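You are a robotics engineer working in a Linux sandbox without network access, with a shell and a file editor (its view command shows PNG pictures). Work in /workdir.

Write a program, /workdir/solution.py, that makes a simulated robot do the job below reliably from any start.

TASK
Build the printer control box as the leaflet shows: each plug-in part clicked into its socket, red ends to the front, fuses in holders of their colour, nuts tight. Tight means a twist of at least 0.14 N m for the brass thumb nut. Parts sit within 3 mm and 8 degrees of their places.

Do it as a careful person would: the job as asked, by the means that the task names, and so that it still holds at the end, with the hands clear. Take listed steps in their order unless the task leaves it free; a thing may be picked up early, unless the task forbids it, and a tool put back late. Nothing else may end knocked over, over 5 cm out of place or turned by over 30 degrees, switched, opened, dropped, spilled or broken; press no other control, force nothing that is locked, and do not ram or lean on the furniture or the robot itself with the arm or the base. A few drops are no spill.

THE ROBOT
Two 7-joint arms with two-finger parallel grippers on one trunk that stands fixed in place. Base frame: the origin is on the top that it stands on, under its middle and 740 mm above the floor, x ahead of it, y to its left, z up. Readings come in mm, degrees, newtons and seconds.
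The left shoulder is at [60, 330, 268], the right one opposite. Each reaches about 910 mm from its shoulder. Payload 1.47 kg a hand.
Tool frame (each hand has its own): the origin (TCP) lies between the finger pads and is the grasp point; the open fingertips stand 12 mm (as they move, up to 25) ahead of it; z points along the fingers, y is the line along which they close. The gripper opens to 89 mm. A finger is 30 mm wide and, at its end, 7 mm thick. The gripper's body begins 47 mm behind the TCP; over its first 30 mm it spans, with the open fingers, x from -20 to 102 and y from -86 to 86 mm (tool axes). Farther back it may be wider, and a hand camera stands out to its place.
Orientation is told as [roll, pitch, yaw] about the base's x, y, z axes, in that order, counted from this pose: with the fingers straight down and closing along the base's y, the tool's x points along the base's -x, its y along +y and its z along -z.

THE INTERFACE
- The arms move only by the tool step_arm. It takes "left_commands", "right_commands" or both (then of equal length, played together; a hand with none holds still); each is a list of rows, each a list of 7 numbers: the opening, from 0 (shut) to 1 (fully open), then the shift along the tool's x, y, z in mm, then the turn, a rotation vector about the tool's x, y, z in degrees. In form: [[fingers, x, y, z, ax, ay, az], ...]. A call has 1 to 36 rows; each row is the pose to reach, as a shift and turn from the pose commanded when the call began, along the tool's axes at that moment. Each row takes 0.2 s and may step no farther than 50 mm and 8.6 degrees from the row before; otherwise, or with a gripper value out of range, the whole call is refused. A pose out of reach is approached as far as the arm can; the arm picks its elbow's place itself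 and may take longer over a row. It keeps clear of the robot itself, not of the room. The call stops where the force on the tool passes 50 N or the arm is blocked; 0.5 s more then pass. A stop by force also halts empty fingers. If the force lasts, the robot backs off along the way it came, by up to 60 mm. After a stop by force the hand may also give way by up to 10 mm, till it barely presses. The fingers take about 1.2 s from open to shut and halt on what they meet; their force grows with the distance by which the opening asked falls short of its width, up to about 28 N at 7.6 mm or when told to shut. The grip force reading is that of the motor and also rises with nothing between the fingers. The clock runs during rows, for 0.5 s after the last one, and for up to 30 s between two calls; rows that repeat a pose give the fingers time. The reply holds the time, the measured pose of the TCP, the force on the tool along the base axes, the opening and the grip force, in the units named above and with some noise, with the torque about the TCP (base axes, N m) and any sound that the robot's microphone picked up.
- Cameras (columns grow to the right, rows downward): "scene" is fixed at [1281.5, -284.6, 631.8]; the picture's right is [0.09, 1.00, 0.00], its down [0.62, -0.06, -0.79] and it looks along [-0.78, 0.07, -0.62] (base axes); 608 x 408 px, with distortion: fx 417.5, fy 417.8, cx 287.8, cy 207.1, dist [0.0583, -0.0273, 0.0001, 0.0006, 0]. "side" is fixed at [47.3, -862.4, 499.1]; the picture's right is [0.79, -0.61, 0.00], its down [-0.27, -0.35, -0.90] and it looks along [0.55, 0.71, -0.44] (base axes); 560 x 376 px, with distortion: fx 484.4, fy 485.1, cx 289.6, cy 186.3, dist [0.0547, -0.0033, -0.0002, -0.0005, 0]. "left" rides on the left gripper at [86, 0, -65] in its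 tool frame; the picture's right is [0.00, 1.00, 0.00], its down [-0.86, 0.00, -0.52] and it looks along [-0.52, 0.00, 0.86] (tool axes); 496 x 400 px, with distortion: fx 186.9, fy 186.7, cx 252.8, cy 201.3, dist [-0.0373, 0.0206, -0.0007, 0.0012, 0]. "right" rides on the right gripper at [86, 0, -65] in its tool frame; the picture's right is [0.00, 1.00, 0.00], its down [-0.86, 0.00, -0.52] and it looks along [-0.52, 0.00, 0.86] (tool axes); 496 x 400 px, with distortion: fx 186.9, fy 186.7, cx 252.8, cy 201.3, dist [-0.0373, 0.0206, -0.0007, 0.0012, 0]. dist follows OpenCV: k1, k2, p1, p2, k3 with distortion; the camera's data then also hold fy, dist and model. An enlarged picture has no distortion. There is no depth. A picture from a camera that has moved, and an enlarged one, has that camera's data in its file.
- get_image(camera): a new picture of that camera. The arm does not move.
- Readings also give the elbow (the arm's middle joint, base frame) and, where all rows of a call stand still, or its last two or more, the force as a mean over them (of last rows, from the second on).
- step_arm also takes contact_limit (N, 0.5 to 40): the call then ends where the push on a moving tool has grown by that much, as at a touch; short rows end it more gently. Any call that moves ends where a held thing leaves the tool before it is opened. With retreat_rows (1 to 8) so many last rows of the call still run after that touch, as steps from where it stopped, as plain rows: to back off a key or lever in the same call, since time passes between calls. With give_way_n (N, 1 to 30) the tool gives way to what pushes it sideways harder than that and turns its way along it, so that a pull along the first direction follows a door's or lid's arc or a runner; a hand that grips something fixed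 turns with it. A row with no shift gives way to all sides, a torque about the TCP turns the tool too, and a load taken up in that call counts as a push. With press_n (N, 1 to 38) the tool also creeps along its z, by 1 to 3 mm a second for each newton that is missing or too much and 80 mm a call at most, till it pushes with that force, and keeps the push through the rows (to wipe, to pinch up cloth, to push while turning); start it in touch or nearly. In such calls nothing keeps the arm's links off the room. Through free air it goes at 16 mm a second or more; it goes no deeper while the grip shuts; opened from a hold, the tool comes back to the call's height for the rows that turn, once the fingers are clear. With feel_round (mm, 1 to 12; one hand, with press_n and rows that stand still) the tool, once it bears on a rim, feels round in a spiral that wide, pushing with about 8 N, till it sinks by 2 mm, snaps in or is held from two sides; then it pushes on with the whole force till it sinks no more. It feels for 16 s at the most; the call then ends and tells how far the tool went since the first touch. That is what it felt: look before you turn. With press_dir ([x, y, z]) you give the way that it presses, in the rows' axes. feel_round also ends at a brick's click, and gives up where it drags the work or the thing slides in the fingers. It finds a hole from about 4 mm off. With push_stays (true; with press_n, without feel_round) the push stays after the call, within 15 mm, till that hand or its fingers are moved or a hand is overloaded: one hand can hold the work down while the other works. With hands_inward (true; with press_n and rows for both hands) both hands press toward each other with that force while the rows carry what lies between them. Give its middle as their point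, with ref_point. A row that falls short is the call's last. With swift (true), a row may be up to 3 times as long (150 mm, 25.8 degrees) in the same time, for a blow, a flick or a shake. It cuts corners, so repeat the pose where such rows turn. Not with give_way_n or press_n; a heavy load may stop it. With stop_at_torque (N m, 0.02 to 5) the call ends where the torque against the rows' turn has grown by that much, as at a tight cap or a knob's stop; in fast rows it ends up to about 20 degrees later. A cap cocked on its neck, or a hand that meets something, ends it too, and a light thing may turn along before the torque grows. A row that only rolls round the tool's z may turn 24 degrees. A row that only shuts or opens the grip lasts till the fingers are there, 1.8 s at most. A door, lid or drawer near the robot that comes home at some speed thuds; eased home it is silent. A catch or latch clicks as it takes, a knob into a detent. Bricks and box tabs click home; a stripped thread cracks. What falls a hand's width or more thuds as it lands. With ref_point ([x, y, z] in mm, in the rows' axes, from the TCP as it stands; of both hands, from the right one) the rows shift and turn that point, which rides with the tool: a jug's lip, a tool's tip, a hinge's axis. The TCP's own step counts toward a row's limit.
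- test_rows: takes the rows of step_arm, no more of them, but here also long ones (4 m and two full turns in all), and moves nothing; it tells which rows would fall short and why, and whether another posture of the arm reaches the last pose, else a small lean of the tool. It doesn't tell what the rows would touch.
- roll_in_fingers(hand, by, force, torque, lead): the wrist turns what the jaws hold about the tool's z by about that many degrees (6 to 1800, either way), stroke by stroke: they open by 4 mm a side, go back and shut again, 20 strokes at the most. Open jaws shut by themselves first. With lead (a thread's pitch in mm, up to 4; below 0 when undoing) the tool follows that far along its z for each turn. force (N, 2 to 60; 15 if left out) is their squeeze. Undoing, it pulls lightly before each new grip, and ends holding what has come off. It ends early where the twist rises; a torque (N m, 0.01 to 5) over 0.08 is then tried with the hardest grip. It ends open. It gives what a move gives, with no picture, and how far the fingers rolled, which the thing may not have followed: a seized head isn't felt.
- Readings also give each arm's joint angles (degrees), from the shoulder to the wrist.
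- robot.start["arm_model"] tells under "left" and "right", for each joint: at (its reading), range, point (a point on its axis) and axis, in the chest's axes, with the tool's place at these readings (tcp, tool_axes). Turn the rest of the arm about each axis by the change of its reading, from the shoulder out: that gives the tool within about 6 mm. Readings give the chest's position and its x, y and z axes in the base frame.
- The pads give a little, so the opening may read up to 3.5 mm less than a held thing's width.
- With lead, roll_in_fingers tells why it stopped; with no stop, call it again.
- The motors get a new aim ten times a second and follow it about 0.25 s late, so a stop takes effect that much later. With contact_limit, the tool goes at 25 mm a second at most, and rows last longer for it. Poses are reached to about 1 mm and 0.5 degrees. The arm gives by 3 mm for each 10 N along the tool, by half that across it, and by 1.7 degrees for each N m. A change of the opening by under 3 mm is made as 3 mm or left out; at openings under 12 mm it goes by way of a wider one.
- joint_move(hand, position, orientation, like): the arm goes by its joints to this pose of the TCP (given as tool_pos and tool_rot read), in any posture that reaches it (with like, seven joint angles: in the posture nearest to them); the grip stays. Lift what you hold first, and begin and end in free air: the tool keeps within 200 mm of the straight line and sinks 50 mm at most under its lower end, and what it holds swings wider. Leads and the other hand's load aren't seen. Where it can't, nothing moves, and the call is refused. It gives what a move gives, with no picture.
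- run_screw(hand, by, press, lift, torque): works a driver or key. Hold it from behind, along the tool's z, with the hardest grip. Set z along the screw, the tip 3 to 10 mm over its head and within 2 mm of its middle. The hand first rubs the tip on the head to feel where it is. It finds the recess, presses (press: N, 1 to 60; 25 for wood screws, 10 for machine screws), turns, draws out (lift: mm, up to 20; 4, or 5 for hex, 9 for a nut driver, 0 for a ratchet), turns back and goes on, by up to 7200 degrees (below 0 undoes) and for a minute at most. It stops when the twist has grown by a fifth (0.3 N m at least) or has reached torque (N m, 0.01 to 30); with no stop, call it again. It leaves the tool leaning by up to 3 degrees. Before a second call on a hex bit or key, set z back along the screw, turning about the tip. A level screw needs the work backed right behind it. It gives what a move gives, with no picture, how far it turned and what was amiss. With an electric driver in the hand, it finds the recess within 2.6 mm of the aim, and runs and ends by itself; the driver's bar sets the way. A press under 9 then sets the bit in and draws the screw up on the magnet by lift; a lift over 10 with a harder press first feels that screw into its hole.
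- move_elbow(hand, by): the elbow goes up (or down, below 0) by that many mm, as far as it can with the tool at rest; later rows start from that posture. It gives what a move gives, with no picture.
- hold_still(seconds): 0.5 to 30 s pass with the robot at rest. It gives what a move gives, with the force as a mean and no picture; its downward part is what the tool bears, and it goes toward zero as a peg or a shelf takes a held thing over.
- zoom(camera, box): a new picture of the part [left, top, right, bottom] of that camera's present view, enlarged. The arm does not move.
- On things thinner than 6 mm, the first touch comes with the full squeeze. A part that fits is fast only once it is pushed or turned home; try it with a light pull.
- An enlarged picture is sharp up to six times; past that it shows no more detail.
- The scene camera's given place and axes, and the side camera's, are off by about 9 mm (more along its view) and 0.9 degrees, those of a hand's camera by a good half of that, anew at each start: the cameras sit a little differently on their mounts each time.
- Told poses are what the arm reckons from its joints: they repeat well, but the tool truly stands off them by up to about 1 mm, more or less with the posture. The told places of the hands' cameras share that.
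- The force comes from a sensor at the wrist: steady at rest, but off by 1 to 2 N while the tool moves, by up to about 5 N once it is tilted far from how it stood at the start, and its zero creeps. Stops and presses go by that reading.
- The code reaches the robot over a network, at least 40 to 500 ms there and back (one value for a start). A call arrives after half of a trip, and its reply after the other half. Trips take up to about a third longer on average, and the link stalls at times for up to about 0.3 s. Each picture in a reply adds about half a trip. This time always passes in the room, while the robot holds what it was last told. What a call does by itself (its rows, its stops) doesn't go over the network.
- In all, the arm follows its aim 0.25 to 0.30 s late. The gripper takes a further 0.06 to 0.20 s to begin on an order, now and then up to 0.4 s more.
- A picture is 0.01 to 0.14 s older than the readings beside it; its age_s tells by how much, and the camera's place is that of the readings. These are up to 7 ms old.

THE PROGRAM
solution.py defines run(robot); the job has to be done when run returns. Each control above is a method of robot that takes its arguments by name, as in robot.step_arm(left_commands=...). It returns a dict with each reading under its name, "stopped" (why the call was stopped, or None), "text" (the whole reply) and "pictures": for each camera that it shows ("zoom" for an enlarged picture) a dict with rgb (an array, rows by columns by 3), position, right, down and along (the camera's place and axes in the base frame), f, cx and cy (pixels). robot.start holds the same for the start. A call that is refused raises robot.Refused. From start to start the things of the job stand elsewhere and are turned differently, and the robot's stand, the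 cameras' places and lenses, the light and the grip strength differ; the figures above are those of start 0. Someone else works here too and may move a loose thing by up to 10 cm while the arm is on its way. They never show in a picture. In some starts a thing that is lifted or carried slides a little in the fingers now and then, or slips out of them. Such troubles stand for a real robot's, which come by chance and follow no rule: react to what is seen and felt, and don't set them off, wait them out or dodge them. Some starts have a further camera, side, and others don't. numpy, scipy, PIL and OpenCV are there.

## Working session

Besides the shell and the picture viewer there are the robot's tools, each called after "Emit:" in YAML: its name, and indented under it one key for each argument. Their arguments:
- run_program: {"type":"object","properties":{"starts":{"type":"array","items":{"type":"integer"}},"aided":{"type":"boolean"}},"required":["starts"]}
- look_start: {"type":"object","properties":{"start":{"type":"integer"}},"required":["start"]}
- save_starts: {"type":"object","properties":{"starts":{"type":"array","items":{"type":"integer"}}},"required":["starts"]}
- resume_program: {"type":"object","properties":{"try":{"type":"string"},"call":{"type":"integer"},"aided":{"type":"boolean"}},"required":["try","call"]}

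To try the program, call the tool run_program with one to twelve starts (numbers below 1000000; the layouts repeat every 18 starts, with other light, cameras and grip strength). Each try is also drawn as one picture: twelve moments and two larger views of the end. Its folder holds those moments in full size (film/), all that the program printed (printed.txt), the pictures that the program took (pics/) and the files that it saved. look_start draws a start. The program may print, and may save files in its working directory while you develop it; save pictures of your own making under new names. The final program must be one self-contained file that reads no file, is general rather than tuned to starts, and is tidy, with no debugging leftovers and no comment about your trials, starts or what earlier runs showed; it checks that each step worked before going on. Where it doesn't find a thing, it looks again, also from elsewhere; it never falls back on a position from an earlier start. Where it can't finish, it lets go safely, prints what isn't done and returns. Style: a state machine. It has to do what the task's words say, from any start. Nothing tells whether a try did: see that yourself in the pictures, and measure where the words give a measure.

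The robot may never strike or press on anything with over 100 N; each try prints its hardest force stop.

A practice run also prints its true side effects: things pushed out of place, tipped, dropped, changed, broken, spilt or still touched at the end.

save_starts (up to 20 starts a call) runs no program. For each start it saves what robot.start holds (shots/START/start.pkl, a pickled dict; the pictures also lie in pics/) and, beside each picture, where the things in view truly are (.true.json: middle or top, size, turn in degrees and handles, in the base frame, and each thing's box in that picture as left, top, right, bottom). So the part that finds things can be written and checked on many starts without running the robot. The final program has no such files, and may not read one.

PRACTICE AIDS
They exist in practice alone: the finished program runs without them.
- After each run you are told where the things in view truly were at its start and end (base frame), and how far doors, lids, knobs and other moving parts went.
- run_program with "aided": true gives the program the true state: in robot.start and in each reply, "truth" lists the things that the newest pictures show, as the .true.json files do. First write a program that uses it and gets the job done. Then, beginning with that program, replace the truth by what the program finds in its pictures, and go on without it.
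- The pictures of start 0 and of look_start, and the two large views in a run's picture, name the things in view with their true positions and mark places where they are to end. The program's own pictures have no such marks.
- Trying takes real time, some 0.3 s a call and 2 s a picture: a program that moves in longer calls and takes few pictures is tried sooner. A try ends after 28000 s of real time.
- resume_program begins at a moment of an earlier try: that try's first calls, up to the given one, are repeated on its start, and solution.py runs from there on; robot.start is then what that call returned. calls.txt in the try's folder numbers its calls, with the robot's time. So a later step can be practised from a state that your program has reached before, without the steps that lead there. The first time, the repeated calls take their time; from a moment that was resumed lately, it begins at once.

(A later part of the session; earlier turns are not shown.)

```bash
cd /workdir && cat src/a_base.py src/b_kin.py src/c_shapes.py src/d_models.py
```

```text
import itertools
import re
from collections import Counter
from contextlib import suppress
from dataclasses import dataclass, field, replace
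from functools import cache, cached_property, lru_cache, partial

import cv2
import numpy as np
from scipy import ndimage
from scipy.linalg import block_diag
from scipy.optimize import least_squares
from scipy.spatial import ConvexHull
from scipy.spatial.transform import Rotation

# ----------------------------------------------------------------------------
# Poses: 4 x 4 matrices, millimetres and degrees
# ----------------------------------------------------------------------------
EX, EY, EZ = np.eye(3)
DOWN = np.diag([-1.0, 1.0, -1.0])  # the tool's axes at roll = pitch = yaw = 0


def turn(axis, degrees):
    return Rotation.from_rotvec(np.asarray(axis, float) * np.radians(degrees)).as_matrix()


def pose(position=(0, 0, 0), axes=None):
    result = np.eye(4)
    result[:3, 3] = position
    if axes is not None:
        result[:3, :3] = axes
    return result


def inverse(T):
    return pose(-T[:3, :3].T @ T[:3, 3], T[:3, :3].T)


def apply(T, points):
    return np.asarray(points, float) @ T[:3, :3].T + T[:3, 3]


def shifted(T, offset):
    """T moved by an offset given in the base frame."""
    return pose(T[:3, 3] + offset, T[:3, :3])


def unit(v):
    return v / max(np.linalg.norm(v), 1e-9)


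def turn_vector(axes):
    return Rotation.from_matrix(axes).as_rotvec(degrees=True)


def angle_between(A, B):
    cosine = (np.sum(A[:3, :3] * B[:3, :3]) - 1) / 2
    return np.degrees(np.arccos(np.clip(cosine, -1, 1)))


def distance(A, B):
    return np.linalg.norm(A[:3, 3] - B[:3, 3])


def heading(v):
    return np.degrees(np.arctan2(v[1], v[0]))


def tilt_of(T):
    return np.degrees(np.arccos(np.clip(T[2, 2], -1, 1)))


def swing(a, b):
    """The smallest turn that takes direction a to direction b."""
    a, b = unit(np.asarray(a, float)), unit(np.asarray(b, float))
    axis = np.cross(a, b)
    if np.linalg.norm(axis) < 1e-6:
        axis = np.cross(a, EX if abs(a[0]) < 0.9 else EY)
    return turn(unit(axis), np.degrees(np.arccos(np.clip(a @ b, -1, 1))))


def between(A, B, share):
    step = turn_vector(A[:3, :3].T @ B[:3, :3])
    return pose(A[:3, 3] + share * (B[:3, 3] - A[:3, 3]), A[:3, :3] @ turn(step, share))


def nudge(step):
    """The pose for a small step: three shifts, then a turn vector in radians."""
    return pose(step[:3], Rotation.from_rotvec(step[3:6]).as_matrix())


def grid(xs, ys, z=0.0):
    x, y = np.meshgrid(xs, ys)
    return np.stack([x, y, np.broadcast_to(z, x.shape)], -1)


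class Setback(Exception):
    """A step did not work out; the state machine decides what follows."""


class Lost(Setback):
    """The part is not where it should be, and has to be searched for."""


# ----------------------------------------------------------------------------
# Arm kinematics
# ----------------------------------------------------------------------------
EASY_ANGLES = np.array([(-100, -25, -15, 45, -80, 15, -125), (100, 70, 15, 145, 80, 125, 125)])
FOLDED = 172.0  # the elbow's angle at which the forearm meets the upper arm


class Kinematics:
    """Forward and inverse kinematics of one arm, for many postures at once."""

    def __init__(self, start, side):
        model = start["arm_model"][side]
        self.limits = np.array(model["range"], float)
        self.limits[3, 1] = min(self.limits[3, 1], FOLDED)
        self.points, self.axes = np.zeros((7, 3)), np.zeros((7, 3))
        back = pose(start["chest position"], np.array(start["chest axes"]).T)
        for i, (point, axis, at) in enumerate(zip(model["point"], model["axis"], model["at"])):
            axis = unit(np.array(axis))
            self.points[i], self.axes[i] = apply(back, point), back[:3, :3] @ axis
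            undo = turn(axis, -at)
            back = back @ pose(point - undo @ point, undo)
        self.tool_at_zero = back @ pose(model["tcp"], np.array(model["tool_axes"]).T)
        self.shoulder = self.points[0]
        self.cross = np.array([np.cross(np.eye(3), axis) for axis in self.axes])
        self.cross2 = self.cross @ self.cross

    def chain(self, joints):
        """Joint points, joint axes and tool poses for rows of joint angles."""
        angles = np.radians(np.atleast_2d(joints))[:, :, None, None]
        turns = np.eye(3) + np.sin(angles) * self.cross + (1 - np.cos(angles)) * self.cross2
        count = len(turns)
        points, axes = np.empty((count, 7, 3)), np.empty((count, 7, 3))
        R, at = np.broadcast_to(np.eye(3), (count, 3, 3)), self.points[0]
        for i in range(7):
            at = at + R @ (self.points[i] - self.points[max(i - 1, 0)])
            points[:, i], axes[:, i] = at, R @ self.axes[i]
            R = R @ turns[:, i]
        tools = np.tile(np.eye(4), (count, 1, 1))
        tools[:, :3, :3] = R @ self.tool_at_zero[:3, :3]
        tools[:, :3, 3] = at + R @ (self.tool_at_zero[:3, 3] - self.points[6])
        return points, axes, tools

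    def elbow_up(self, goals):
        """First guesses: upper arm and forearm in an upright plane with the elbow on top; the wrist does the rest."""
        upper, fore = np.linalg.norm(self.points[[3, 4]] - self.points[[1, 3]], axis=1)
        wrists = goals[:, :3, 3] - (self.tool_at_zero[2, 3] - self.points[4, 2]) * goals[:, :3, 2] - self.shoulder
        zero, senses = self.tool_at_zero[:3, :3], np.sign(self.axes.sum(1))
        for _ in range(3):
            joints, span = np.zeros((len(goals), 7)), np.clip(np.linalg.norm(wrists, axis=1), 150, 630)
            rise = np.arctan2(wrists[:, 2], np.hypot(*wrists.T[:2])) + np.arccos((upper**2 + span**2 - fore**2) / (2 * upper * span))
            joints[:, 0] = heading(wrists.T)
            joints[:, 1] = 79.8 - np.degrees(rise)
            joints[:, 3] = 202.9 - np.degrees(np.arccos((upper**2 + fore**2 - span**2) / (2 * upper * fore)))
            rest = zero @ self.chain(joints * senses)[2][:, :3, :3].transpose(0, 2, 1) @ goals[:, :3, :3] @ zero.T
            bend = np.where(np.abs(heading(rest[:, :, 2].T)) < 125, 1, -1)
            joints[:, 4] = heading(bend * rest[:, :, 2].T)
            joints[:, 5] = bend * np.degrees(np.arccos(np.clip(rest[:, 2, 2], -1, 1)))
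            joints[:, 6] = -heading(-bend * rest[:, 2].T)
            points, _, tools = self.chain(joints * senses)
            wrists = goals[:, :3, 3] - tools[:, :3, 3] + points[:, 4] - self.shoulder
        return joints * senses

    def solve(self, goals, seeds=None, rounds=9, margin=6.0):
        """Joint angles for each goal, and whether they reach it."""
        goals = np.asarray(goals).reshape(-1, 4, 4)
        low, high = self.limits[:, 0] + margin, self.limits[:, 1] - margin
        joints = np.clip(self.elbow_up(goals) if seeds is None else np.broadcast_to(seeds, (len(goals), 7)), low, high)
        for k in range(rounds + 1):
            points, axes, tools = self.chain(joints)
            slip = Rotation.from_matrix(goals[:, :3, :3] @ tools[:, :3, :3].transpose(0, 2, 1)).as_rotvec()
            error = np.hstack([(goals[:, :3, 3] - tools[:, :3, 3]) / 300, slip])
            size = np.linalg.norm(error, axis=1)
            if k == rounds or size.max() < 2e-4:
                break
            J = np.concatenate([np.cross(axes, tools[:, None, :3, 3] - points) / 300, axes], 2)
            J *= ((joints > low) & (joints < high))[:, :, None]
            gram = J.transpose(0, 2, 1) @ J + (1e-4 + 0.03 * size)[:, None, None] * np.eye(6)
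            step = np.degrees(J @ np.linalg.solve(gram, error[:, :, None]))[:, :, 0]
            joints = np.clip(joints + step * np.minimum(1, 25 / (np.abs(step).max(1, keepdims=True) + 1e-9)), low, high)
        return joints, size < 2e-3

    def take_up(self, goals, margin):
        """A posture for each goal, and its strain: how folded, stretched or twisted it is; without end where it is out of reach."""
        joints, reached = self.solve(goals, margin=margin)
        beyond = np.maximum(np.maximum(EASY_ANGLES[0] - joints, joints - EASY_ANGLES[1]), 0)
        cramped = np.maximum(23 - np.abs(joints[:, 4:, None] - self.limits[4:]).min(2), 0)
        strains = np.sum((beyond / (15, 15, 15, 14, 50, 60, 35)) ** 2, axis=1) + np.sum((cramped / (5, 5, 9)) ** 2, axis=1)
        return joints, np.where(reached, strains, np.inf)


# ----------------------------------------------------------------------------
# Shapes: unions of convex solids, with points on their edges and faces
# ----------------------------------------------------------------------------
@dataclass
class Solid:
    corners: np.ndarray
    stuff: str


def block(stuff, xs, ys, zs, bevel=0.0):
    """A box with optional bevelled edges; a single number is a size about zero."""
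    spans = np.array([(-s / 2, s / 2) if np.isscalar(s) else s for s in (xs, ys, zs)], float)
    corners = np.array(list(itertools.product(*spans)))
    if bevel:
        inward = bevel * np.sign(spans.mean(1) - corners)
        corners = np.vstack([corners + inward * (1 - axis) for axis in np.eye(3)])
    return Solid(corners, stuff)


def prism(stuff, axis, span, outline):
    """A convex outline, given in the two other axes, drawn out along an axis."""
    span = (-span / 2, span / 2) if np.isscalar(span) else span
    return Solid(np.array([np.insert(np.array(p, float), axis, s) for s in span for p in outline]), stuff)


def rod(stuff, centre, radius, span, axis=2, sides=16):
    angles = np.arange(sides) * 2 * np.pi / sides
    radius *= 2 / (1 + np.cos(np.pi / sides))
    return prism(stuff, axis, span, np.array(centre) + radius * np.c_[np.cos(angles), np.sin(angles)])


def collar(stuff, centre, inner, wall, zs, bevel, gap=0.0, front=None):
    """Four walls round an opening, bevelled at its mouth; a gap in the front wall is a keyway."""
    (x, y), (a, b), (z0, z1) = centre, np.array(inner) / 2, zs

    def profile(at, half, sign):
        steps = [(0, z0), (wall, z0), (wall, z1), (bevel, z1), (0, z1 - bevel * np.sign(z1 - z0))]
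        return [(at + sign * (half + d), z) for d, z in steps]

    walls = [prism(stuff, 1, (y - b - wall, y + b + wall), profile(x, a, sign)) for sign in (-1, 1)]
    walls.append(prism(stuff, 0, (x - a, x + a), profile(y, b, 1)))
    spans = [(x - a, x - gap / 2), (x + gap / 2, x + a)] if gap else [(x - a, x + a)]
    return walls + [prism(front or stuff, 0, span, profile(y, b, -1)) for span in spans]


def face_planes(corners):
    planes = []
    for plane in ConvexHull(corners).equations:
        if not planes or np.max(np.array(planes)[:, :3] @ plane[:3]) < 0.99999:
            planes.append(plane)
    return np.array(planes)


def evenly(weights, count):
    """Indices drawn at even steps, each in proportion to its weight."""
    return np.searchsorted(np.cumsum(weights), (np.arange(count) + 0.5) * np.sum(weights) / max(count, 1))


class Shape:
    """What a thing looks like: its solids, and points along the edges that can show."""

    def __init__(self, solids, spacing=1.5):
        self.solids = solids
        self.faces = [face_planes(solid.corners) for solid in solids]
        self.planes = np.vstack(self.faces).astype(np.float32)
        self.first_plane = np.cumsum([0] + [len(f) for f in self.faces[:-1]])
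        corners = np.vstack([solid.corners for solid in solids])
        self.hull = corners[ConvexHull(corners).vertices]
        self.low, self.high = corners.min(0), corners.max(0)
        self.middle = (self.low + self.high) / 2
        self.radius = np.linalg.norm(self.hull - self.middle, axis=1).max()
        self.stuffs, self.spacing = sorted({solid.stuff for solid in solids}), spacing
        self.contrast = 1.3 if self.stuffs == ["black"] else 4.0  # of an edge that counts as half seen
        self._sample_edges(spacing)
        self._sample_faces(self.radius / 14)

    def inside(self, points):
        """For each point and each solid, whether the point lies in it."""
        depth = points.astype(np.float32) @ self.planes[:, :3].T + self.planes[:, 3]
        return np.maximum.reduceat(depth, self.first_plane, axis=1) < 0

    def _sample_edges(self, spacing):
        rows = []
        for index, (solid, planes) in enumerate(zip(self.solids, self.faces)):
            on = np.abs(solid.corners @ planes[:, :3].T + planes[:, 3]) < 1e-4
            for f, g in zip(*np.nonzero(np.triu(on.T.astype(int) @ on, 1) == 2)):
                a, b = solid.corners[on[:, f] & on[:, g]]
                length = np.linalg.norm(b - a)
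                count = int(length / spacing + 0.7)
                rows += [[*(a + (b - a) * (k + 0.5) / count), *((b - a) / length), *planes[f, :3], *planes[g, :3], index]
                         for k in range(count)]
        rows = np.array(rows)
        points, first, second = rows[:, :3], rows[:, 6:9], rows[:, 9:12]
        stuffs = np.array([solid.stuff for solid in self.solids])
        alike = stuffs[rows[:, 12].astype(int), None] == stuffs
        bend = np.sum(first * second, 1, keepdims=True)
        over = [self.inside(points + 0.06 * n - 0.12 * (m - bend * n)) for n, m in ((first, second), (second, first))]
        past = [self.inside(points - 0.02 * n + 0.12 * (m - bend * n)) for n, m in ((first, second), (second, first))]
        covered = self.inside(points + 0.06 * (first + second)).any(1)
        flush = ~covered & ((past[0] & alike).any(1) | (past[1] & alike).any(1))
        keep = ~flush & ~(over[0].any(1) & over[1].any(1))
        self.edge_points, self.edge_ways = points[keep], rows[keep, 3:6]
        self.edge_normals = np.stack([first[keep], second[keep]])
        self.edge_soft = bend[keep, 0] > 0.9
        self.edge_solid = rows[keep, 12].astype(int)

    def _sample_faces(self, spacing):
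        points, normals, stuffs = [], [], []
        for solid in self.solids:
            hull = ConvexHull(solid.corners)
            a, b, c = solid.corners[hull.simplices].transpose(1, 0, 2)
            areas = np.linalg.norm(np.cross(b - a, c - a), axis=1) / 2
            chosen = evenly(areas, round(areas.sum() / spacing**2))
            u, v = (np.arange(len(chosen))[:, None] * step % 1 for step in (0.7549, 0.5698))
            points.append(a[chosen] + np.sqrt(u) * ((b - a)[chosen] + v * (c - b)[chosen]))
            normals.append(hull.equations[chosen, :3])
            stuffs += [self.stuffs.index(solid.stuff)] * len(chosen)
        points, normals = np.vstack(points), np.vstack(normals)
        bare = ~self.inside(points + 0.02 * normals).any(1)
        self.face_points, self.face_normals, self.face_stuffs = points[bare], normals[bare], np.array(stuffs)[bare]
        self.face_area = spacing**2

    def hides(self, points, eye, grow=-0.03):
        """Whether the shape lies between each point and the eye (all in the shape's frame)."""
        start = points.astype(np.float32) @ self.planes[:, :3].T + (self.planes[:, 3] - np.float32(grow))
        end = self.planes[:, :3] @ eye.astype(np.float32) + (self.planes[:, 3] - np.float32(grow))
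        with np.errstate(divide="ignore", invalid="ignore"):
            crossing = start / (start - end)
        entering = start >= end
        enter = np.maximum.reduceat(np.where(entering, crossing, 0), self.first_plane, axis=1)
        leave = np.minimum.reduceat(np.where(entering, 1, crossing), self.first_plane, axis=1)
        return (np.maximum(enter, 0) < np.minimum(leave, 1)).any(1)

    def seen_faces(self, eye):
        """The face points that an eye sees, and the area that each stands for."""
        sight = eye - self.face_points
        facing = np.sum(self.face_normals * sight, 1) / np.linalg.norm(sight, axis=1)
        chosen = np.nonzero(facing > 0)[0]
        chosen = chosen[~self.hides(self.face_points[chosen], eye, -0.01)]
        return chosen, facing[chosen] * self.face_area

    def seen_edges(self, eye):
        sight = eye - self.edge_points
        sight /= np.linalg.norm(sight, axis=1, keepdims=True)
        facing = np.sum(self.edge_normals * sight, 2) > 0
        chosen = np.nonzero(np.where(self.edge_soft, facing[0] != facing[1], facing.any(0)))[0]
        return chosen[~self.hides(self.edge_points[chosen], eye)]


# ----------------------------------------------------------------------------
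# The kit: its parts, and their places as the leaflet shows them.
# Every part's frame has its origin under its foot, z up and -y to the front.
# ----------------------------------------------------------------------------
SIGNS = (-1, 1)
BOARD = np.array([(-370.0, -130.0), (370.0, 170.0)])  # the kit board's corners, from the box's middle
BOARD_THICKNESS = 12.0
FUSE_HOLDERS = [(135, -66), (185, -66)]  # on the kit board
MAINBOARD_RISE = 8.0  # of its supports on the kit board
MAINBOARD_STAND = block("", (-273, -137), (59, 151), (0, MAINBOARD_RISE - 1))
BOX_FLOOR = (0, -22, 4)  # a bare spot on it
PCB_TOP = 1.6
PLUG_HEIGHT = 7.0
PINS = [(62, -40), (-62, -40), (-62, 40), (62, 28)]
STUDS = [(-79, 36), (79, -36)]
NOTCHES = [(-88.5, -12), (88.5, 12)]
SOCKETS = {"driver": [(x, 27) for x in (-46, -23, 0, 23, 46)], "relay": [(44, -3)], "wifi": [(-46, -3)],
           "terminal": [(x, -33) for x in (-43, -19, 5)], "yellow fuse": [(48, -31)], "red fuse": [(29, -31)]}


def plug(stuff, width, depth, keyed=False):
    corners = [(sx * (width / 2 - inset), sy * (depth / 2 - inset), z)
               for sx in SIGNS for sy in SIGNS for inset, z in ((0.7, 0), (0, 0.7), (0, PLUG_HEIGHT + 0.4))]
    key = [block(stuff, 2.6, (-depth / 2 - 1.8, -depth / 2), (0.6, PLUG_HEIGHT))] if keyed else []
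    return [Solid(np.array(corners), stuff)] + key


def driver_solids():
    fins = [block("blue", (x - 0.7, x + 0.7), 12.9, (11.8, 21.7)) for x in np.linspace(-5.8, 5.8, 5)]
    return plug("black", 13, 18, True) + fins + [
        block("white", 15, (-7, 10.3), (7, 8.6)), block("red", 15, (-10.9, -7), (7, 9.1)), block("blue", 13, 12.9, (8.6, 11.8))]


def terminal_solids():
    screws = [rod("metal", (x, 0), 1.9, (20, 21.05)) for x in (-3.8, 3.8)]
    mouths = [block("black", (x - 2.6, x + 2.6), (-6.1, -5), (9.5, 14.5)) for x in (-3.8, 3.8)]
    return plug("green", 13, 9, True) + [block("green", 15, 12, (7, 21), 0.8)] + screws + mouths


def relay_solids():
    return plug("black", 16, 12) + [block("blue", 19, 15, (7, 22), 0.6)]


def wifi_solids():
    tracks = [block("brass", (x - 0.5, x + 0.5), 12, (8, 8.65)) for x in (-11, -9, -7)]
    return plug("black", 18, 11, True) + tracks + [
        block("purple", 24.8, 15.9, (7, 8.6)), block("metal", (-4.5, 11.5), 13, (8, 17.5), 0.5)]


def fuse_solids(colour):
    return [block(colour, 5.5, 19, (6.8, 20), 0.8)] + [block("metal", 0.8, (y - 2.6, y + 2.6), (0, 7.5)) for y in (-4.6, 4.6)]


def grommet_solids():
    outline = [(1.85, 21.7), (6, 21.7), (6, 0), (3.2, 0), (1.85, 1.4)]
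    flanges = [prism("black", 1, 23.6, [(sign * x, z) for x, z in outline]) for sign in SIGNS]
    eye = [rod("black", (0, 12.75), 5.65, 13.3, axis=0, sides=20), rod("black", (0, 12.75), 3.35, 13.5, axis=0)]
    return flanges + eye + [block("black", 5, 15.4, (4.2, 21.7))]


def fan_solids():
    outline = [(sx * x, sy * y) for sx in SIGNS for sy in SIGNS for x, y in ((20, 18), (18, 20))]
    marks = [rod("metal", (16 * sx, 16 * sy), 1.4, (19, 20.05)) for sx in SIGNS for sy in SIGNS]
    return marks + [prism("black", 2, (0, 20), outline), rod("white", (0, 0), 7.7, (19, 20.2), sides=24),
                    rod("black", (0, 0), 18.4, (19, 20.1), sides=32)]


def guard_solids():
    bars = [prism("yellow", 2, (6.5, 8.95), [(sign * x, y) for x, y in ((-21, -19.4), (-19.4, -21), (21, 19.4), (19.4, 21))])
            for sign in SIGNS]
    rings = [prism("yellow", 2, (6.5, 8.95), [(radius + 0.95 * u) * turn(EZ, angle + 11.25 * v)[:2, 0] for u in SIGNS for v in SIGNS])
             for radius in (6.1, 11.6, 17.2) for angle in np.arange(0, 360, 22.5)]
    return collar("yellow", (0, 0), (40.6, 40.6), 3.2, (9, 0), 0.8) + bars + rings


def nut_solids():
    return [rod("brass", (0, 0), 9.6, (0, 12), sides=24), rod("black", (0, 0), 2.8, (-0.05, 12.05))]


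def lid_solids():
    skirts = [block("grey", 173, sorted((52 * sign, 55 * sign)), (0, 30)) for sign in SIGNS]
    holes = [rod("hole", stud, 3.5, (32, 33.05)) for stud in STUDS] + [rod("hole", (0, 0), 17.5, (32, 33.05), sides=24)]
    return [block("grey", 180, 110, (30, 33))] + skirts + holes + collar("grey", (0, 0), (40.6, 40.6), 3.1, (33, 43), 1.2)


def mainboard_solids():
    zs = (PCB_TOP, PCB_TOP + 6)
    solids = [block("green", 136, 92, (0, PCB_TOP)), block("metal", 36, (-9, 3), (PCB_TOP, 5))]
    solids += [block("metal", (x - 1, x + 1), (-9, 3), (5, 21.6)) for x in np.linspace(-17, 17, 9)]
    solids += collar("blue", *SOCKETS["relay"], (16.6, 12.6), 2.1, zs, 0.8)
    solids += collar("purple", *SOCKETS["wifi"], (18.6, 11.6), 2.1, zs, 0.8, 4)
    for at in SOCKETS["driver"]:
        solids += collar("black", at, (13.6, 18.6), 2.1, zs, 0.8, 4, "red")
    for at in SOCKETS["terminal"]:
        solids += collar("green", at, (13.6, 9.6), 2.1, zs, 0.8, 4)
    for colour in ("yellow", "red"):
        solids += collar(colour, *SOCKETS[f"{colour} fuse"], (3.6, 15.1), 2.6, (PCB_TOP, PCB_TOP + 6.5), 1.0)
    for at in PINS:
        solids += [rod("brass", at, 4, (1, PCB_TOP + 0.04)), rod("hole", at, 2.35, (1, PCB_TOP + 0.08))]
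    return solids


def box_walls():
    walls = []
    for sign in SIGNS:
        xs, notch = sorted((87 * sign, 90 * sign)), 12 * sign
        walls += [block("orange", 174, sorted((52 * sign, 55 * sign)), (0, 16)), block("orange", xs, (notch - 8, notch + 8), (0, 28))]
        walls += [prism("orange", 0, xs, [(55 * u, 0), (55 * u, 46), (notch + 10 * u, 46), (notch + 8 * u, 44), (notch + 8 * u, 0)])
                  for u in SIGNS]
        walls += [block("black", 195.2, sorted((55 * sign, 62.6 * sign)), (0, 3.9)),
                  block("black", sorted((90 * sign, 97.6 * sign)), 110, (0, 3.9))]
    for stud in STUDS:
        walls += [rod("orange", stud, 7, (4, 46)), rod("metal", stud, 2.5, (46, 61))]
    return walls + [block("orange", 174, 104, (0, 4))]


def fuse_holders():
    return [wall for at in FUSE_HOLDERS for wall in collar("black", at, (4, 15.4), 3, (0, 5.5), 0.8)]


def box_bosses():
    return ([rod("orange", at, 4.5, (4, 10)) for at in PINS + [(20, 0), (-20, 0), (62, 41)]]
            + [rod("orange", at, 1.9, (10, 16)) for at in PINS])
```

```bash
cd /workdir && cat src/e_vision.py src/f_colour.py src/g_boxes.py src/g_kinds.py
```

```text
# ----------------------------------------------------------------------------
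# Pictures, and fitting a shape's edges to them
# ----------------------------------------------------------------------------
def told_pose(picture):
    axes = np.array([picture["right"], picture["down"], picture["along"]]).T
    return pose(picture["position"], Rotation.from_matrix(axes).as_matrix())


class View:
    """An undistorted picture with its camera's pose."""

    def __init__(self, picture, correction=None, tool=None, opening=0.0):
        self.rgb = np.ascontiguousarray(picture["rgb"], dtype=np.uint8)
        if np.any(picture.get("dist", 0)):
            lens, plain = (np.array([[picture["f"], 0, picture["cx"]], [0, picture[name], picture["cy"]], [0, 0, 1]]) for name in ("fy", "f"))
            self.rgb = cv2.undistort(self.rgb, lens, np.array(picture["dist"], float), None, plain)
        self.told, self.tool = told_pose(picture), tool
        self.camera = self.told if correction is None else self.told @ correction
        self.f, self.centre = float(picture["f"]), np.array([picture["cx"], picture["cy"]], float)
        self.size = np.array(self.rgb.shape[1::-1])
        self.hand = None if tool is None else hand_boxes(opening).at(tool)
        self.screens = self.hand  # boxes that may stand in front of what is looked at

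    @property
    def eye(self):
        return self.camera[:3, 3]

    @property
    @lru_cache(4)
    def smooth(self):
        return cv2.GaussianBlur(self.rgb, (0, 0), 0.8)

    @property
    @lru_cache(4)
    def tones(self):
        """The picture, smoothed, with the contrast of dark parts raised."""
        return cv2.GaussianBlur(cv2.LUT(self.rgb, 48.4 * (np.arange(256, dtype=np.float32) / 16 + 0.3) ** 0.6), (0, 0), 0.7)

    def project(self, points):
        local = (np.asarray(points) - self.eye) @ self.camera[:3, :3]
        return self.centre + self.f * local[..., :2] / np.maximum(local[..., 2:], 1.0)

    def rays(self, pixels):
        flat = (np.asarray(pixels, float) - self.centre) / self.f
        return flat @ self.camera[:3, :2].T + self.camera[:3, 2]

    def on_level(self, pixels, z):
        rays = self.rays(pixels)
        return self.eye + rays * ((z - self.eye[2]) / rays[..., 2:])

    def shows(self, pixels, border=0):
        return np.all((pixels >= border) & (pixels <= self.size - 1 - border), axis=-1)

    def sees(self, points, border=3):
        seen = self.shows(self.project(points), border)
        return seen if self.screens is None else seen & ~self.screens.hides(points, self.eye)


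def sample(image, pixels):
    pixels = pixels.astype(np.float32)
    return cv2.remap(image, pixels[..., 0], pixels[..., 1], cv2.INTER_LINEAR, borderMode=cv2.BORDER_REPLICATE)


def visible_edges(shape, T, view):
    chosen = shape.seen_edges(apply(inverse(T), view.eye))
    return chosen[view.sees(apply(T, shape.edge_points[chosen]))]


@dataclass
class Match:
    """For each edge point: how far off the picture's edge lies, and how that changes with the point."""

    points: np.ndarray
    gaps: np.ndarray
    across: np.ndarray
    slopes: np.ndarray
    strengths: np.ndarray


def match_edges(shape, T, view, chosen, reach, slip=0.0):
    points = apply(T, shape.edge_points[chosen])
    if not len(points):
        return Match(points, np.zeros(0), np.zeros((0, 2)), np.zeros((0, 3)), np.zeros(0))
    pixels = view.project(points)
    along = view.project(points + 0.1 * shape.edge_ways[chosen] @ T[:3, :3].T) - pixels
    along /= np.linalg.norm(along, axis=1, keepdims=True) + 1e-9
    across = along[:, ::-1] * (1, -1)
    steps = np.arange(-int(2 * reach + 3), int(2 * reach + 3) + 1)
    line = (pixels + slip)[:, None] + steps[None, :, None] * across[:, None]
    before, on, after = (sample(view.tones, line + k * along[:, None]) for k in (-1.5, 0, 1.5))
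    profile = (before + on + after) / 3
    rise = np.linalg.norm(profile[:, 2:] - profile[:, :-2], axis=2) / 2
    sideways = np.linalg.norm(after - before, axis=2)[:, 2:-2] / 3
    left, mid, right = rise[:, :-2], rise[:, 1:-1], rise[:, 2:]
    clean = np.maximum(mid - 1.5 * sideways - 0.5, 0) * ((mid >= left) & (mid > right))
    worth = clean / (clean + shape.contrast)
    best = np.argmax(np.sqrt(clean) * worth * np.exp(-0.5 * (steps[2:-2] / reach) ** 2), axis=1)
    pick = np.arange(len(points)), best
    gaps = steps[2:-2][best] + np.clip(0.5 * (right[pick] - left[pick]) / (2 * mid[pick] - left[pick] - right[pick] + 1e-6), -0.5, 0.5)
    local = (points - view.eye) @ view.camera[:3, :3]
    slopes = np.c_[across, -np.sum(across * local[:, :2], 1) / local[:, 2]] * (view.f / local[:, 2:])
    return Match(points, gaps, across, slopes @ view.camera[:3, :3].T, worth[pick])


def pose_rows(match, T):
    """How each gap closes with a nudge of T in its own frame."""
    return np.hstack([match.slopes @ T[:3, :3], np.cross(match.points - T[:3, 3], match.slopes) @ T[:3, :3]])


def pooled(matches):
    return np.concatenate([match.gaps for match in matches]), np.concatenate([match.strengths for match in matches])


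def robust_step(rows, matches, reach, stiffness, pull=0.0):
    """Least squares that sets outliers aside; stiffness and pull are a prior on the step."""
    (gaps, strengths), step = pooled(matches), np.zeros(rows.shape[1])
    for width in (2.5 * reach, 1.5 * reach, max(reach, 1.2)):
        weights = strengths * np.maximum(1 - ((gaps - rows @ step) / width) ** 2, 0) ** 2
        step = np.linalg.solve((rows.T * weights) @ rows + stiffness, (rows.T * weights) @ gaps + np.sum(stiffness * pull, 1))
    return step


def edge_score(matches):
    """The share of the edges that the pictures bear out."""
    gaps, strengths = pooled(matches)
    return float(np.sum(strengths * np.exp(-0.5 * gaps**2)) / (len(gaps) + 5))


REACHES = (5, 3, 2, 1.3, 1.3)  # pixels, round by round
FREE = np.diag([0.3, 0.3, 0.3, 30.0, 30.0, 30.0])
LEVEL = np.diag([0.3, 0.3, 0.3, 1e12, 1e12, 30.0])


def doubts(T, frame, shifts, turns):
    """The stiffness of a prior on T, from how far it may be off along and about a frame's axes."""
    axes = T[:3, :3].T @ frame[:3, :3]
    return block_diag(*(axes @ np.diag(80 / np.square(spread)) @ axes.T for spread in (shifts, np.radians(turns))))


def best_fit(fits):
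    return max(fits, key=lambda fit: fit[1])


def fit_edges(shape, T, views, reaches=REACHES, stiffness=FREE, anchor=None):
    """The pose near T at which the shape's edges lie on those of the pictures, and its score.

    Each picture may slip by a few pixels, as the arm knows the camera's place only so well.
    """
    seen_at, slips = None, np.zeros((len(views), 2))
    stiffness = block_diag(stiffness, np.eye(slips.size) * (6.0 if len(views) > 1 else 1e6))
    for reach in reaches:
        if seen_at is None or angle_between(seen_at, T) > 1.5 or distance(seen_at, T) > 1.0:
            seen_at, chosen = T, [visible_edges(shape, T, view) for view in views]
        matches = [match_edges(shape, T, view, c, reach, slip) for view, c, slip in zip(views, chosen, slips)]
        rows = np.hstack([np.vstack([pose_rows(m, T) for m in matches]), block_diag(*[m.across for m in matches])])
        back = np.eye(4) if anchor is None else inverse(T) @ anchor
        pull = np.r_[back[:3, 3], np.radians(turn_vector(back[:3, :3])), -slips.ravel()]
        step = robust_step(rows, matches, reach, stiffness, pull)
        T, slips = T @ nudge(step), slips + step[6:].reshape(-1, 2)
    return T, edge_score(matches)


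# ----------------------------------------------------------------------------
# Colours
# ----------------------------------------------------------------------------
HUES = {"blue": (220, 22, 0.52), "green": (135, 30, 0.3), "red": (0, 14, 0.5), "yellow": (48, 12, 0.45), "brass": (42, 16, 0.35),
        "purple": (282, 28, 0.28), "orange": (20, 12, 0.45)}


def ramp(value, low, high):
    return np.clip((value - low) / (high - low), 0, 1)


def hue_saturation(rgb):
    return cv2.cvtColor((np.asarray(rgb, np.float32) + 6) / 261, cv2.COLOR_RGB2HSV)


def tint(hsv, hue, spread, saturation):
    """How surely each pixel has about this hue and at least this saturation, of which strong light leaves less."""
    off = np.abs((hsv[..., 0] - hue + 180) % 360 - 180)
    return ramp(off, spread + 5, spread - 5) * ramp(hsv[..., 1] - saturation * (1 - 0.45 * ramp(hsv[..., 2], 0.65, 0.9)), -0.08, 0.08)


def chroma(rgb):
    return np.log((rgb[..., ::2] + 6) / (rgb[..., 1:2] + 6))


class Ground:
    """The kit board on the table: where it lies, and the colours that the hand's camera gives both."""

    def __init__(self, kit, views):
        self.kit, self.to_kit = kit, inverse(kit)
        boards, tables = [], []
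        for view in views:
            pixels = grid(np.arange(4, view.size[0], 9), np.arange(4, view.size[1], 9))[..., :2].reshape(-1, 2)
            points = view.on_level(pixels, kit[2, 3])
            rgb, inset = view.rgb[pixels[:, 1].astype(int), pixels[:, 0].astype(int)] + 1.0, self.inset(points)
            seen = view.sees(points) & (view.rays(pixels)[:, 2] < -0.3)
            board, table = rgb[seen & (inset > 5)], rgb[seen & (inset < -15) & (inset > -70)]
            if min(len(board), len(table)) > 150:
                tables.append(np.median(table, 0))
                blueness = (board / tables[-1])[:, 2] / (board / tables[-1])[:, 0]
                boards += list(board[(blueness > 1.2) & (blueness < 2)] / tables[-1])
        if not boards:
            raise Setback("the kit board is not in view")
        self.grey = np.median([table / table[1] for table in tables], 0).astype(np.float32)
        self.board = np.median(boards, 0).astype(np.float32)

    def inset(self, points):
        """How far inside the kit board's rim each point lies."""
        local = apply(self.to_kit, points)[..., :2]
        return np.minimum(local - BOARD[0], BOARD[1] - local).min(-1)

    def level(self, points):
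        return self.kit[2, 3] - BOARD_THICKNESS * (self.inset(points) < 0)

    def read(self, view, pixels):
        """For some pixels: their colours, and how much they have the hue of the board and of the table."""
        rgb = sample(view.smooth, pixels) / self.grey
        hsv = hue_saturation(rgb)
        over_board = self.inset(view.on_level(pixels, self.kit[2, 3])) > 0
        blue = chroma(90 * self.board)
        board = ramp(np.linalg.norm(chroma(rgb) - blue, axis=-1) / np.linalg.norm(blue), 0.9, 0.55) * over_board
        return rgb[..., 1] + 1, hsv, board, ramp(hsv[..., 1], 0.32, 0.16) * ~over_board

    def table_tone(self, view, pixels=None):
        """How bright the table is, or would be, among the pixels or in the whole view."""
        whole = pixels is None
        pixels = grid(np.arange(4, view.size[0], 9), np.arange(4, view.size[1], 9))[..., :2] if whole else pixels
        bright, _, board, table = self.read(view, pixels)
        plain = (np.maximum(board, table) > 0.8) & view.shows(pixels) & (self.inset(view.on_level(pixels, self.kit[2, 3])) > (-40 if whole else -200))
        if plain.mean() < 0.03:
            return 80.0 if whole else self.table_tone(view)
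        return np.percentile((bright / np.where(board > 0.8, self.board[1], 1))[plain], 60)

    def roughness(self, view, points):
        """For a grid of points, how surely the view shows an edge on the otherwise plain table."""
        pixels = view.project(points)
        scale = view.f / np.linalg.norm(points.mean((0, 1)) - view.eye)
        tone = cv2.GaussianBlur(view.tones.mean(2), (0, 0), 0.5 * scale)
        slope = cv2.GaussianBlur(np.hypot(*np.gradient(tone)) * scale, (0, 0), scale)
        return ramp(sample(slope, pixels), 1.0, 2.5) * (self.inset(view.on_level(pixels, self.kit[2, 3])) < -7)

    def evidence(self, view, points, stuffs):
        """For a grid of points and each stuff: from 1, the view shows that stuff there, to -1, it does not."""
        pixels = view.project(points)
        bright, hsv, board, table = self.read(view, pixels)
        bright = bright / self.table_tone(view, pixels[::3, ::3])
        board, table = board * ramp(bright, 0.55, 0.95), table * ramp(bright, -0.2, 0.6) * ramp(bright, 1.45, 1.2)
        dull = ramp(hsv[..., 1] * np.minimum(hsv[..., 2] * 3, 1), 0.5, 0.3)
        likes = {"black": dull * ramp(bright, 2.0, 1.3) * (1 - board), "metal": 0.55 + 0.25 * dull, "hole": 0.5,
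                 "white": dull * (0.6 + 0.4 * ramp(bright, 0.8, 1.5)),
                 "grey": ramp(hsv[..., 1], 0.32, 0.16) * (1 - board) * (0.5 + 0.5 * ramp(bright, 0.7, 1.3))}
        likes = [likes[stuff] if stuff in likes else tint(hsv, *HUES[stuff]) for stuff in stuffs]
        return np.array([like * (2 - np.maximum(1.25 * board, table)) - 1 for like in likes], np.float32)


# ----------------------------------------------------------------------------
# Clearance between sets of oriented boxes
# ----------------------------------------------------------------------------
@dataclass
class Boxes:
    centres: np.ndarray
    axes: np.ndarray
    halves: np.ndarray

    @staticmethod
    def around(solids):
        low, high = (np.array([f(solid.corners, axis=0) for solid in solids]) for f in (np.min, np.max))
        return Boxes((low + high) / 2, np.tile(np.eye(3), (len(low), 1, 1)), (high - low) / 2)

    @staticmethod
    def join(sets):
        return Boxes(*(np.concatenate([getattr(s, name) for s in sets]) for name in ("centres", "axes", "halves")))

    def at(self, T):
        return Boxes(apply(T, self.centres), T[:3, :3] @ self.axes, self.halves)

    def grown(self, by):
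        return Boxes(self.centres, self.axes, self.halves + by)

    def only(self, chosen):
        return Boxes(self.centres[chosen], self.axes[chosen], self.halves[chosen])

    def hides(self, points, eye):
        """Whether a box lies between each point and the eye."""
        hidden = np.zeros(len(points), bool)
        if not len(points):
            return hidden
        middle = points.mean(0)
        reach = np.linalg.norm(points - middle, axis=1).max() + np.linalg.norm(eye - middle) / 20
        for k in np.nonzero(self.distances(np.linspace(middle, eye, 11)).min(0) < reach)[0]:
            start, way = (eye - self.centres[k]) @ self.axes[k], (points - eye) @ self.axes[k] + 1e-9
            if np.any(np.abs(start) > self.halves[k]):
                a, b = (-self.halves[k] - start) / way, (self.halves[k] - start) / way
                hidden |= np.minimum(a, b).max(1, initial=0) < np.maximum(a, b).min(1, initial=1)
        return hidden

    def distances(self, points):
        """From each point to each box."""
        local = np.einsum("pbi,bij->pbj", points[:, None] - self.centres, self.axes)
        return np.linalg.norm(np.maximum(np.abs(local) - self.halves, 0), axis=2)

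    def clearance(self, others, shifts=np.zeros((1, 3)), enough=25.0):
        """The gap to the other boxes, for each shift of these; below zero they overlap."""
        sweep = np.linalg.norm(self.halves, axis=1) + np.linalg.norm(shifts, axis=1).max() + enough
        i, j = np.nonzero(others.distances(self.centres) < sweep[:, None])
        A, B = self.axes[i].transpose(0, 2, 1), others.axes[j].transpose(0, 2, 1)
        skew = np.cross(A[:, :, None], B[:, None]).reshape(-1, 9, 3)
        length = np.linalg.norm(skew, axis=2, keepdims=True)
        lines = np.concatenate([A, B, np.where(length > 1e-3, skew / np.maximum(length, 1e-3), A[:, :1])], 1)
        spans = (np.abs(lines @ self.axes[i]) @ self.halves[i, :, None] + np.abs(lines @ others.axes[j]) @ others.halves[j, :, None])
        apart = lines @ (self.centres[i] - others.centres[j])[:, :, None]
        near = (np.abs(apart) - spans).max((1, 2), initial=-np.inf) < np.linalg.norm(shifts, axis=1).max() + enough
        return (np.abs(apart[near] + lines[near] @ shifts.T) - spans[near]).max(1).min(0, initial=enough)


# ----------------------------------------------------------------------------
# The hand's and the arm's bulk
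# ----------------------------------------------------------------------------
FULL_OPENING = 89.0
PAD_HALF_WIDTH = 15.0
CAMERA_MOUNT = pose([86, 0, -65], np.array([[0, 1, 0], [-0.856, 0, -0.517], [-0.517, 0, 0.856]]).T)


def fingertip(opening):
    """How far the fingertips stand ahead of the TCP; they swing on 55 mm links."""
    return np.sqrt(55**2 - ((opening - 18) / 2) ** 2) - 29.8


@lru_cache(256)
def hand_boxes(opening, shut_to=None, spare=0.0):
    """The hand in its own frame, with the room that the fingers sweep while they shut, and room to spare behind them."""
    shut_to = opening if shut_to is None else shut_to
    tip, inner, outer = max(fingertip(opening), fingertip(shut_to)), shut_to / 2, opening / 2
    solids = [block("", 46, 110, (-77, -44)), block("", 82, 136, (-150, -74)), block("", (20, 104), 60, (-130, -52)),
              block("", (60, 120), 60, (-115, -72)), block("", 96, 96, (-295, -150))]
    for sign in SIGNS:
        for width, thick, zs in ((2 * PAD_HALF_WIDTH, 7.2, (tip - 3, tip)), (32, 8.2, (tip - 17, tip - 3)), (32, 11, (tip - 42, tip - 17)),
                                 (20, 18, (tip - 42, tip - 27)), (34, 35, (tip - 62, tip - 42)), (34, 43, (-95, tip - 58))):
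            solids.append(block("", width, sorted((sign * inner, sign * (outer + thick))), zs))
    boxes = Boxes.around(solids)
    return boxes.grown(spare * ramp(tip - boxes.centres[:, 2:], 35, 85))


def link_boxes(points):
    """The elbow, the forearm and the wrist, from the arm's joint points."""
    sets = []
    for a, b, radius in ((points[2], points[3], 70), (points[3], points[4], 52), (points[4], points[4] + (points[6] - points[4]) / 3, 50)):
        bar = Boxes.around([block("", 2 * radius, 2 * radius, (-radius, np.linalg.norm(b - a) + radius))])
        sets.append(bar.at(pose(a, swing(EZ, b - a))))
    return Boxes.join(sets)


# ----------------------------------------------------------------------------
# Kinds of parts
# ----------------------------------------------------------------------------
@dataclass(eq=False)
class Handle:
    """A block of a part that the fingers can shut on, along one of the part's axes."""

    axis: int
    low: np.ndarray
    high: np.ndarray
    cost: float

    @property
    def width(self):
        return (self.high - self.low)[self.axis]


def handles(axes, xs, ys, zs, cost=0.0):
    corners = block("", xs, ys, zs).corners
    return [Handle("xyz".index(axis), corners.min(0), corners.max(0), cost) for axis in axes]


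class Kind:
    """A kind of part: its shape, the colour that marks it out, its handles and the ways it can lie."""

    def __init__(self, name, count, solids, mark, grips, symmetry=1, tumbles=True, bulk=None, reversible=False, sides="xy"):
        self.name, self.count, self.mark, self.handles, self.tumbles = name, count, mark, grips, tumbles
        self.shape = Shape(solids, 1.0 if tumbles else 2.5)
        self.boxes = Boxes.around(bulk or solids)
        self.symmetries = np.array([turn(EZ, 360 * k / symmetry) for k in range(symmetry)])
        self.spins = self.symmetries[:max(symmetry // 2, 1)]
        self.tops = [EZ, -EZ][:1 + reversible]
        if reversible:
            self.symmetries = np.vstack([self.symmetries, self.symmetries @ turn(EX, 180)])
        self.sides = [self.settled(sign * np.eye(3)["xy".index(axis)]) for axis in sides * tumbles for sign in SIGNS]
        ups = [up for up in itertools.product((0, 1, -1), repeat=3) if any(up)]
        self.rests = [swing(up, EZ) for up in (ups if tumbles else itertools.product((0, 1, -1), (0, 1, -1), (10,)))]

    def settled(self, up):
        """The direction in the part that points up once it has been laid down with about this one up."""
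        planes = face_planes(self.shape.hull)
        depths = -planes @ (*self.shape.middle, 1) / np.maximum(-planes[:, :3] @ up, 1e-6)
        return -planes[depths.argmin(), :3]

    def turned(self, T, axes):
        """The pose T, turned about the part's middle by a turn given in the part's frame."""
        return T @ pose(self.shape.middle - axes @ self.shape.middle, axes)

    @cached_property
    def aspects(self):
        return Aspects(self.shape, 48 if self.tumbles else 128)


KINDS = {kind.name: kind for kind in (
    Kind("mainboard", 1, mainboard_solids(), "green", handles("y", 36, (-9, 3), (2, 21.6)), tumbles=False),
    Kind("lid", 1, lid_solids(), "grey", handles("xy", 46.8, 46.8, (33, 43)), 2, tumbles=False,
         bulk=[block("", 180, 110, (30, 33)), block("", 173, 110, (0, 30)), block("", 46.8, 46.8, (33, 43))]),
    Kind("guard", 1, guard_solids(), "yellow", handles("x", 47, 47, (0, 9)), 4, bulk=[block("", 47, 47, (0, 9))]),
    Kind("fan", 1, fan_solids(), "black", handles("x", 40, 40, (0, 20)) + handles("z", 40, 40, (0, 20), 3), 4),
    Kind("nut", 2, nut_solids(), "brass", handles("x", 21.6, 8, (0, 12)) + handles("z", 15, 15, (0, 12), 3), 24,
         bulk=[block("", 21.6, 21.6, (0, 12))], reversible=True, sides=""),
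    Kind("driver", 5, driver_solids(), "blue", handles("xy", 13, 12.9, (9, 21.7)) + handles("xy", 15, (-10.9, 10.3), (7, 8.6), 1)
         + handles("z", 13, 12.9, (0, 21.7), 1) + handles("x", 13, 18, (0.5, 7), 3), sides="x"),
    Kind("relay", 1, relay_solids(), "blue", handles("xy", 19, 15, (7, 22)) + handles("z", 16, 12, (0, 22), 1), 2),
    Kind("terminal", 3, terminal_solids(), "green", handles("xy", 15, 12, (7, 21)) + handles("z", 13, 9, (0, 21), 1)),
    *(Kind(f"{colour} fuse", 1, fuse_solids(colour), colour, handles("xy", 5.5, 19, (7, 20)) + handles("z", 3.6, 14.5, (0, 20), 2), 2)
      for colour in ("red", "yellow")),
    Kind("wifi", 1, wifi_solids(), "purple", handles("xy", (-4.5, 11.5), 13, (8.6, 17.5)) + handles("xy", 24.8, 15.9, (7, 8.6), 2)
         + handles("z", (-4.5, 9), 11, (0, 17.5), 1) + handles("x", 18, 11, (0.5, 7), 3), sides="y"),
    Kind("grommet", 2, grommet_solids(), "black", handles("xy", 12, 23.6, (0, 21.7)) + handles("z", 12, 23.6, (0, 21.7), 1), 2,
         bulk=[block("", 12, 23.6, (0, 21.7))]))}
BOX = Kind("box", 1, box_walls(), "orange", [], tumbles=False)
HOLDERS = Kind("fuse holders", 1, fuse_holders(), "black", [])


@dataclass(eq=False)
class Thing:
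    """One part, where it was last seen."""

    kind: Kind
    pose: np.ndarray
    score: float = 1.0
    staged: bool = False  # whether the hand has set it down

    @property
    def middle(self):
        return apply(self.pose, self.kind.shape.middle)

    @property
    def boxes(self):
        return self.kind.boxes.at(self.pose)

    @property
    def corners(self):
        return apply(self.pose, self.kind.shape.hull)
```

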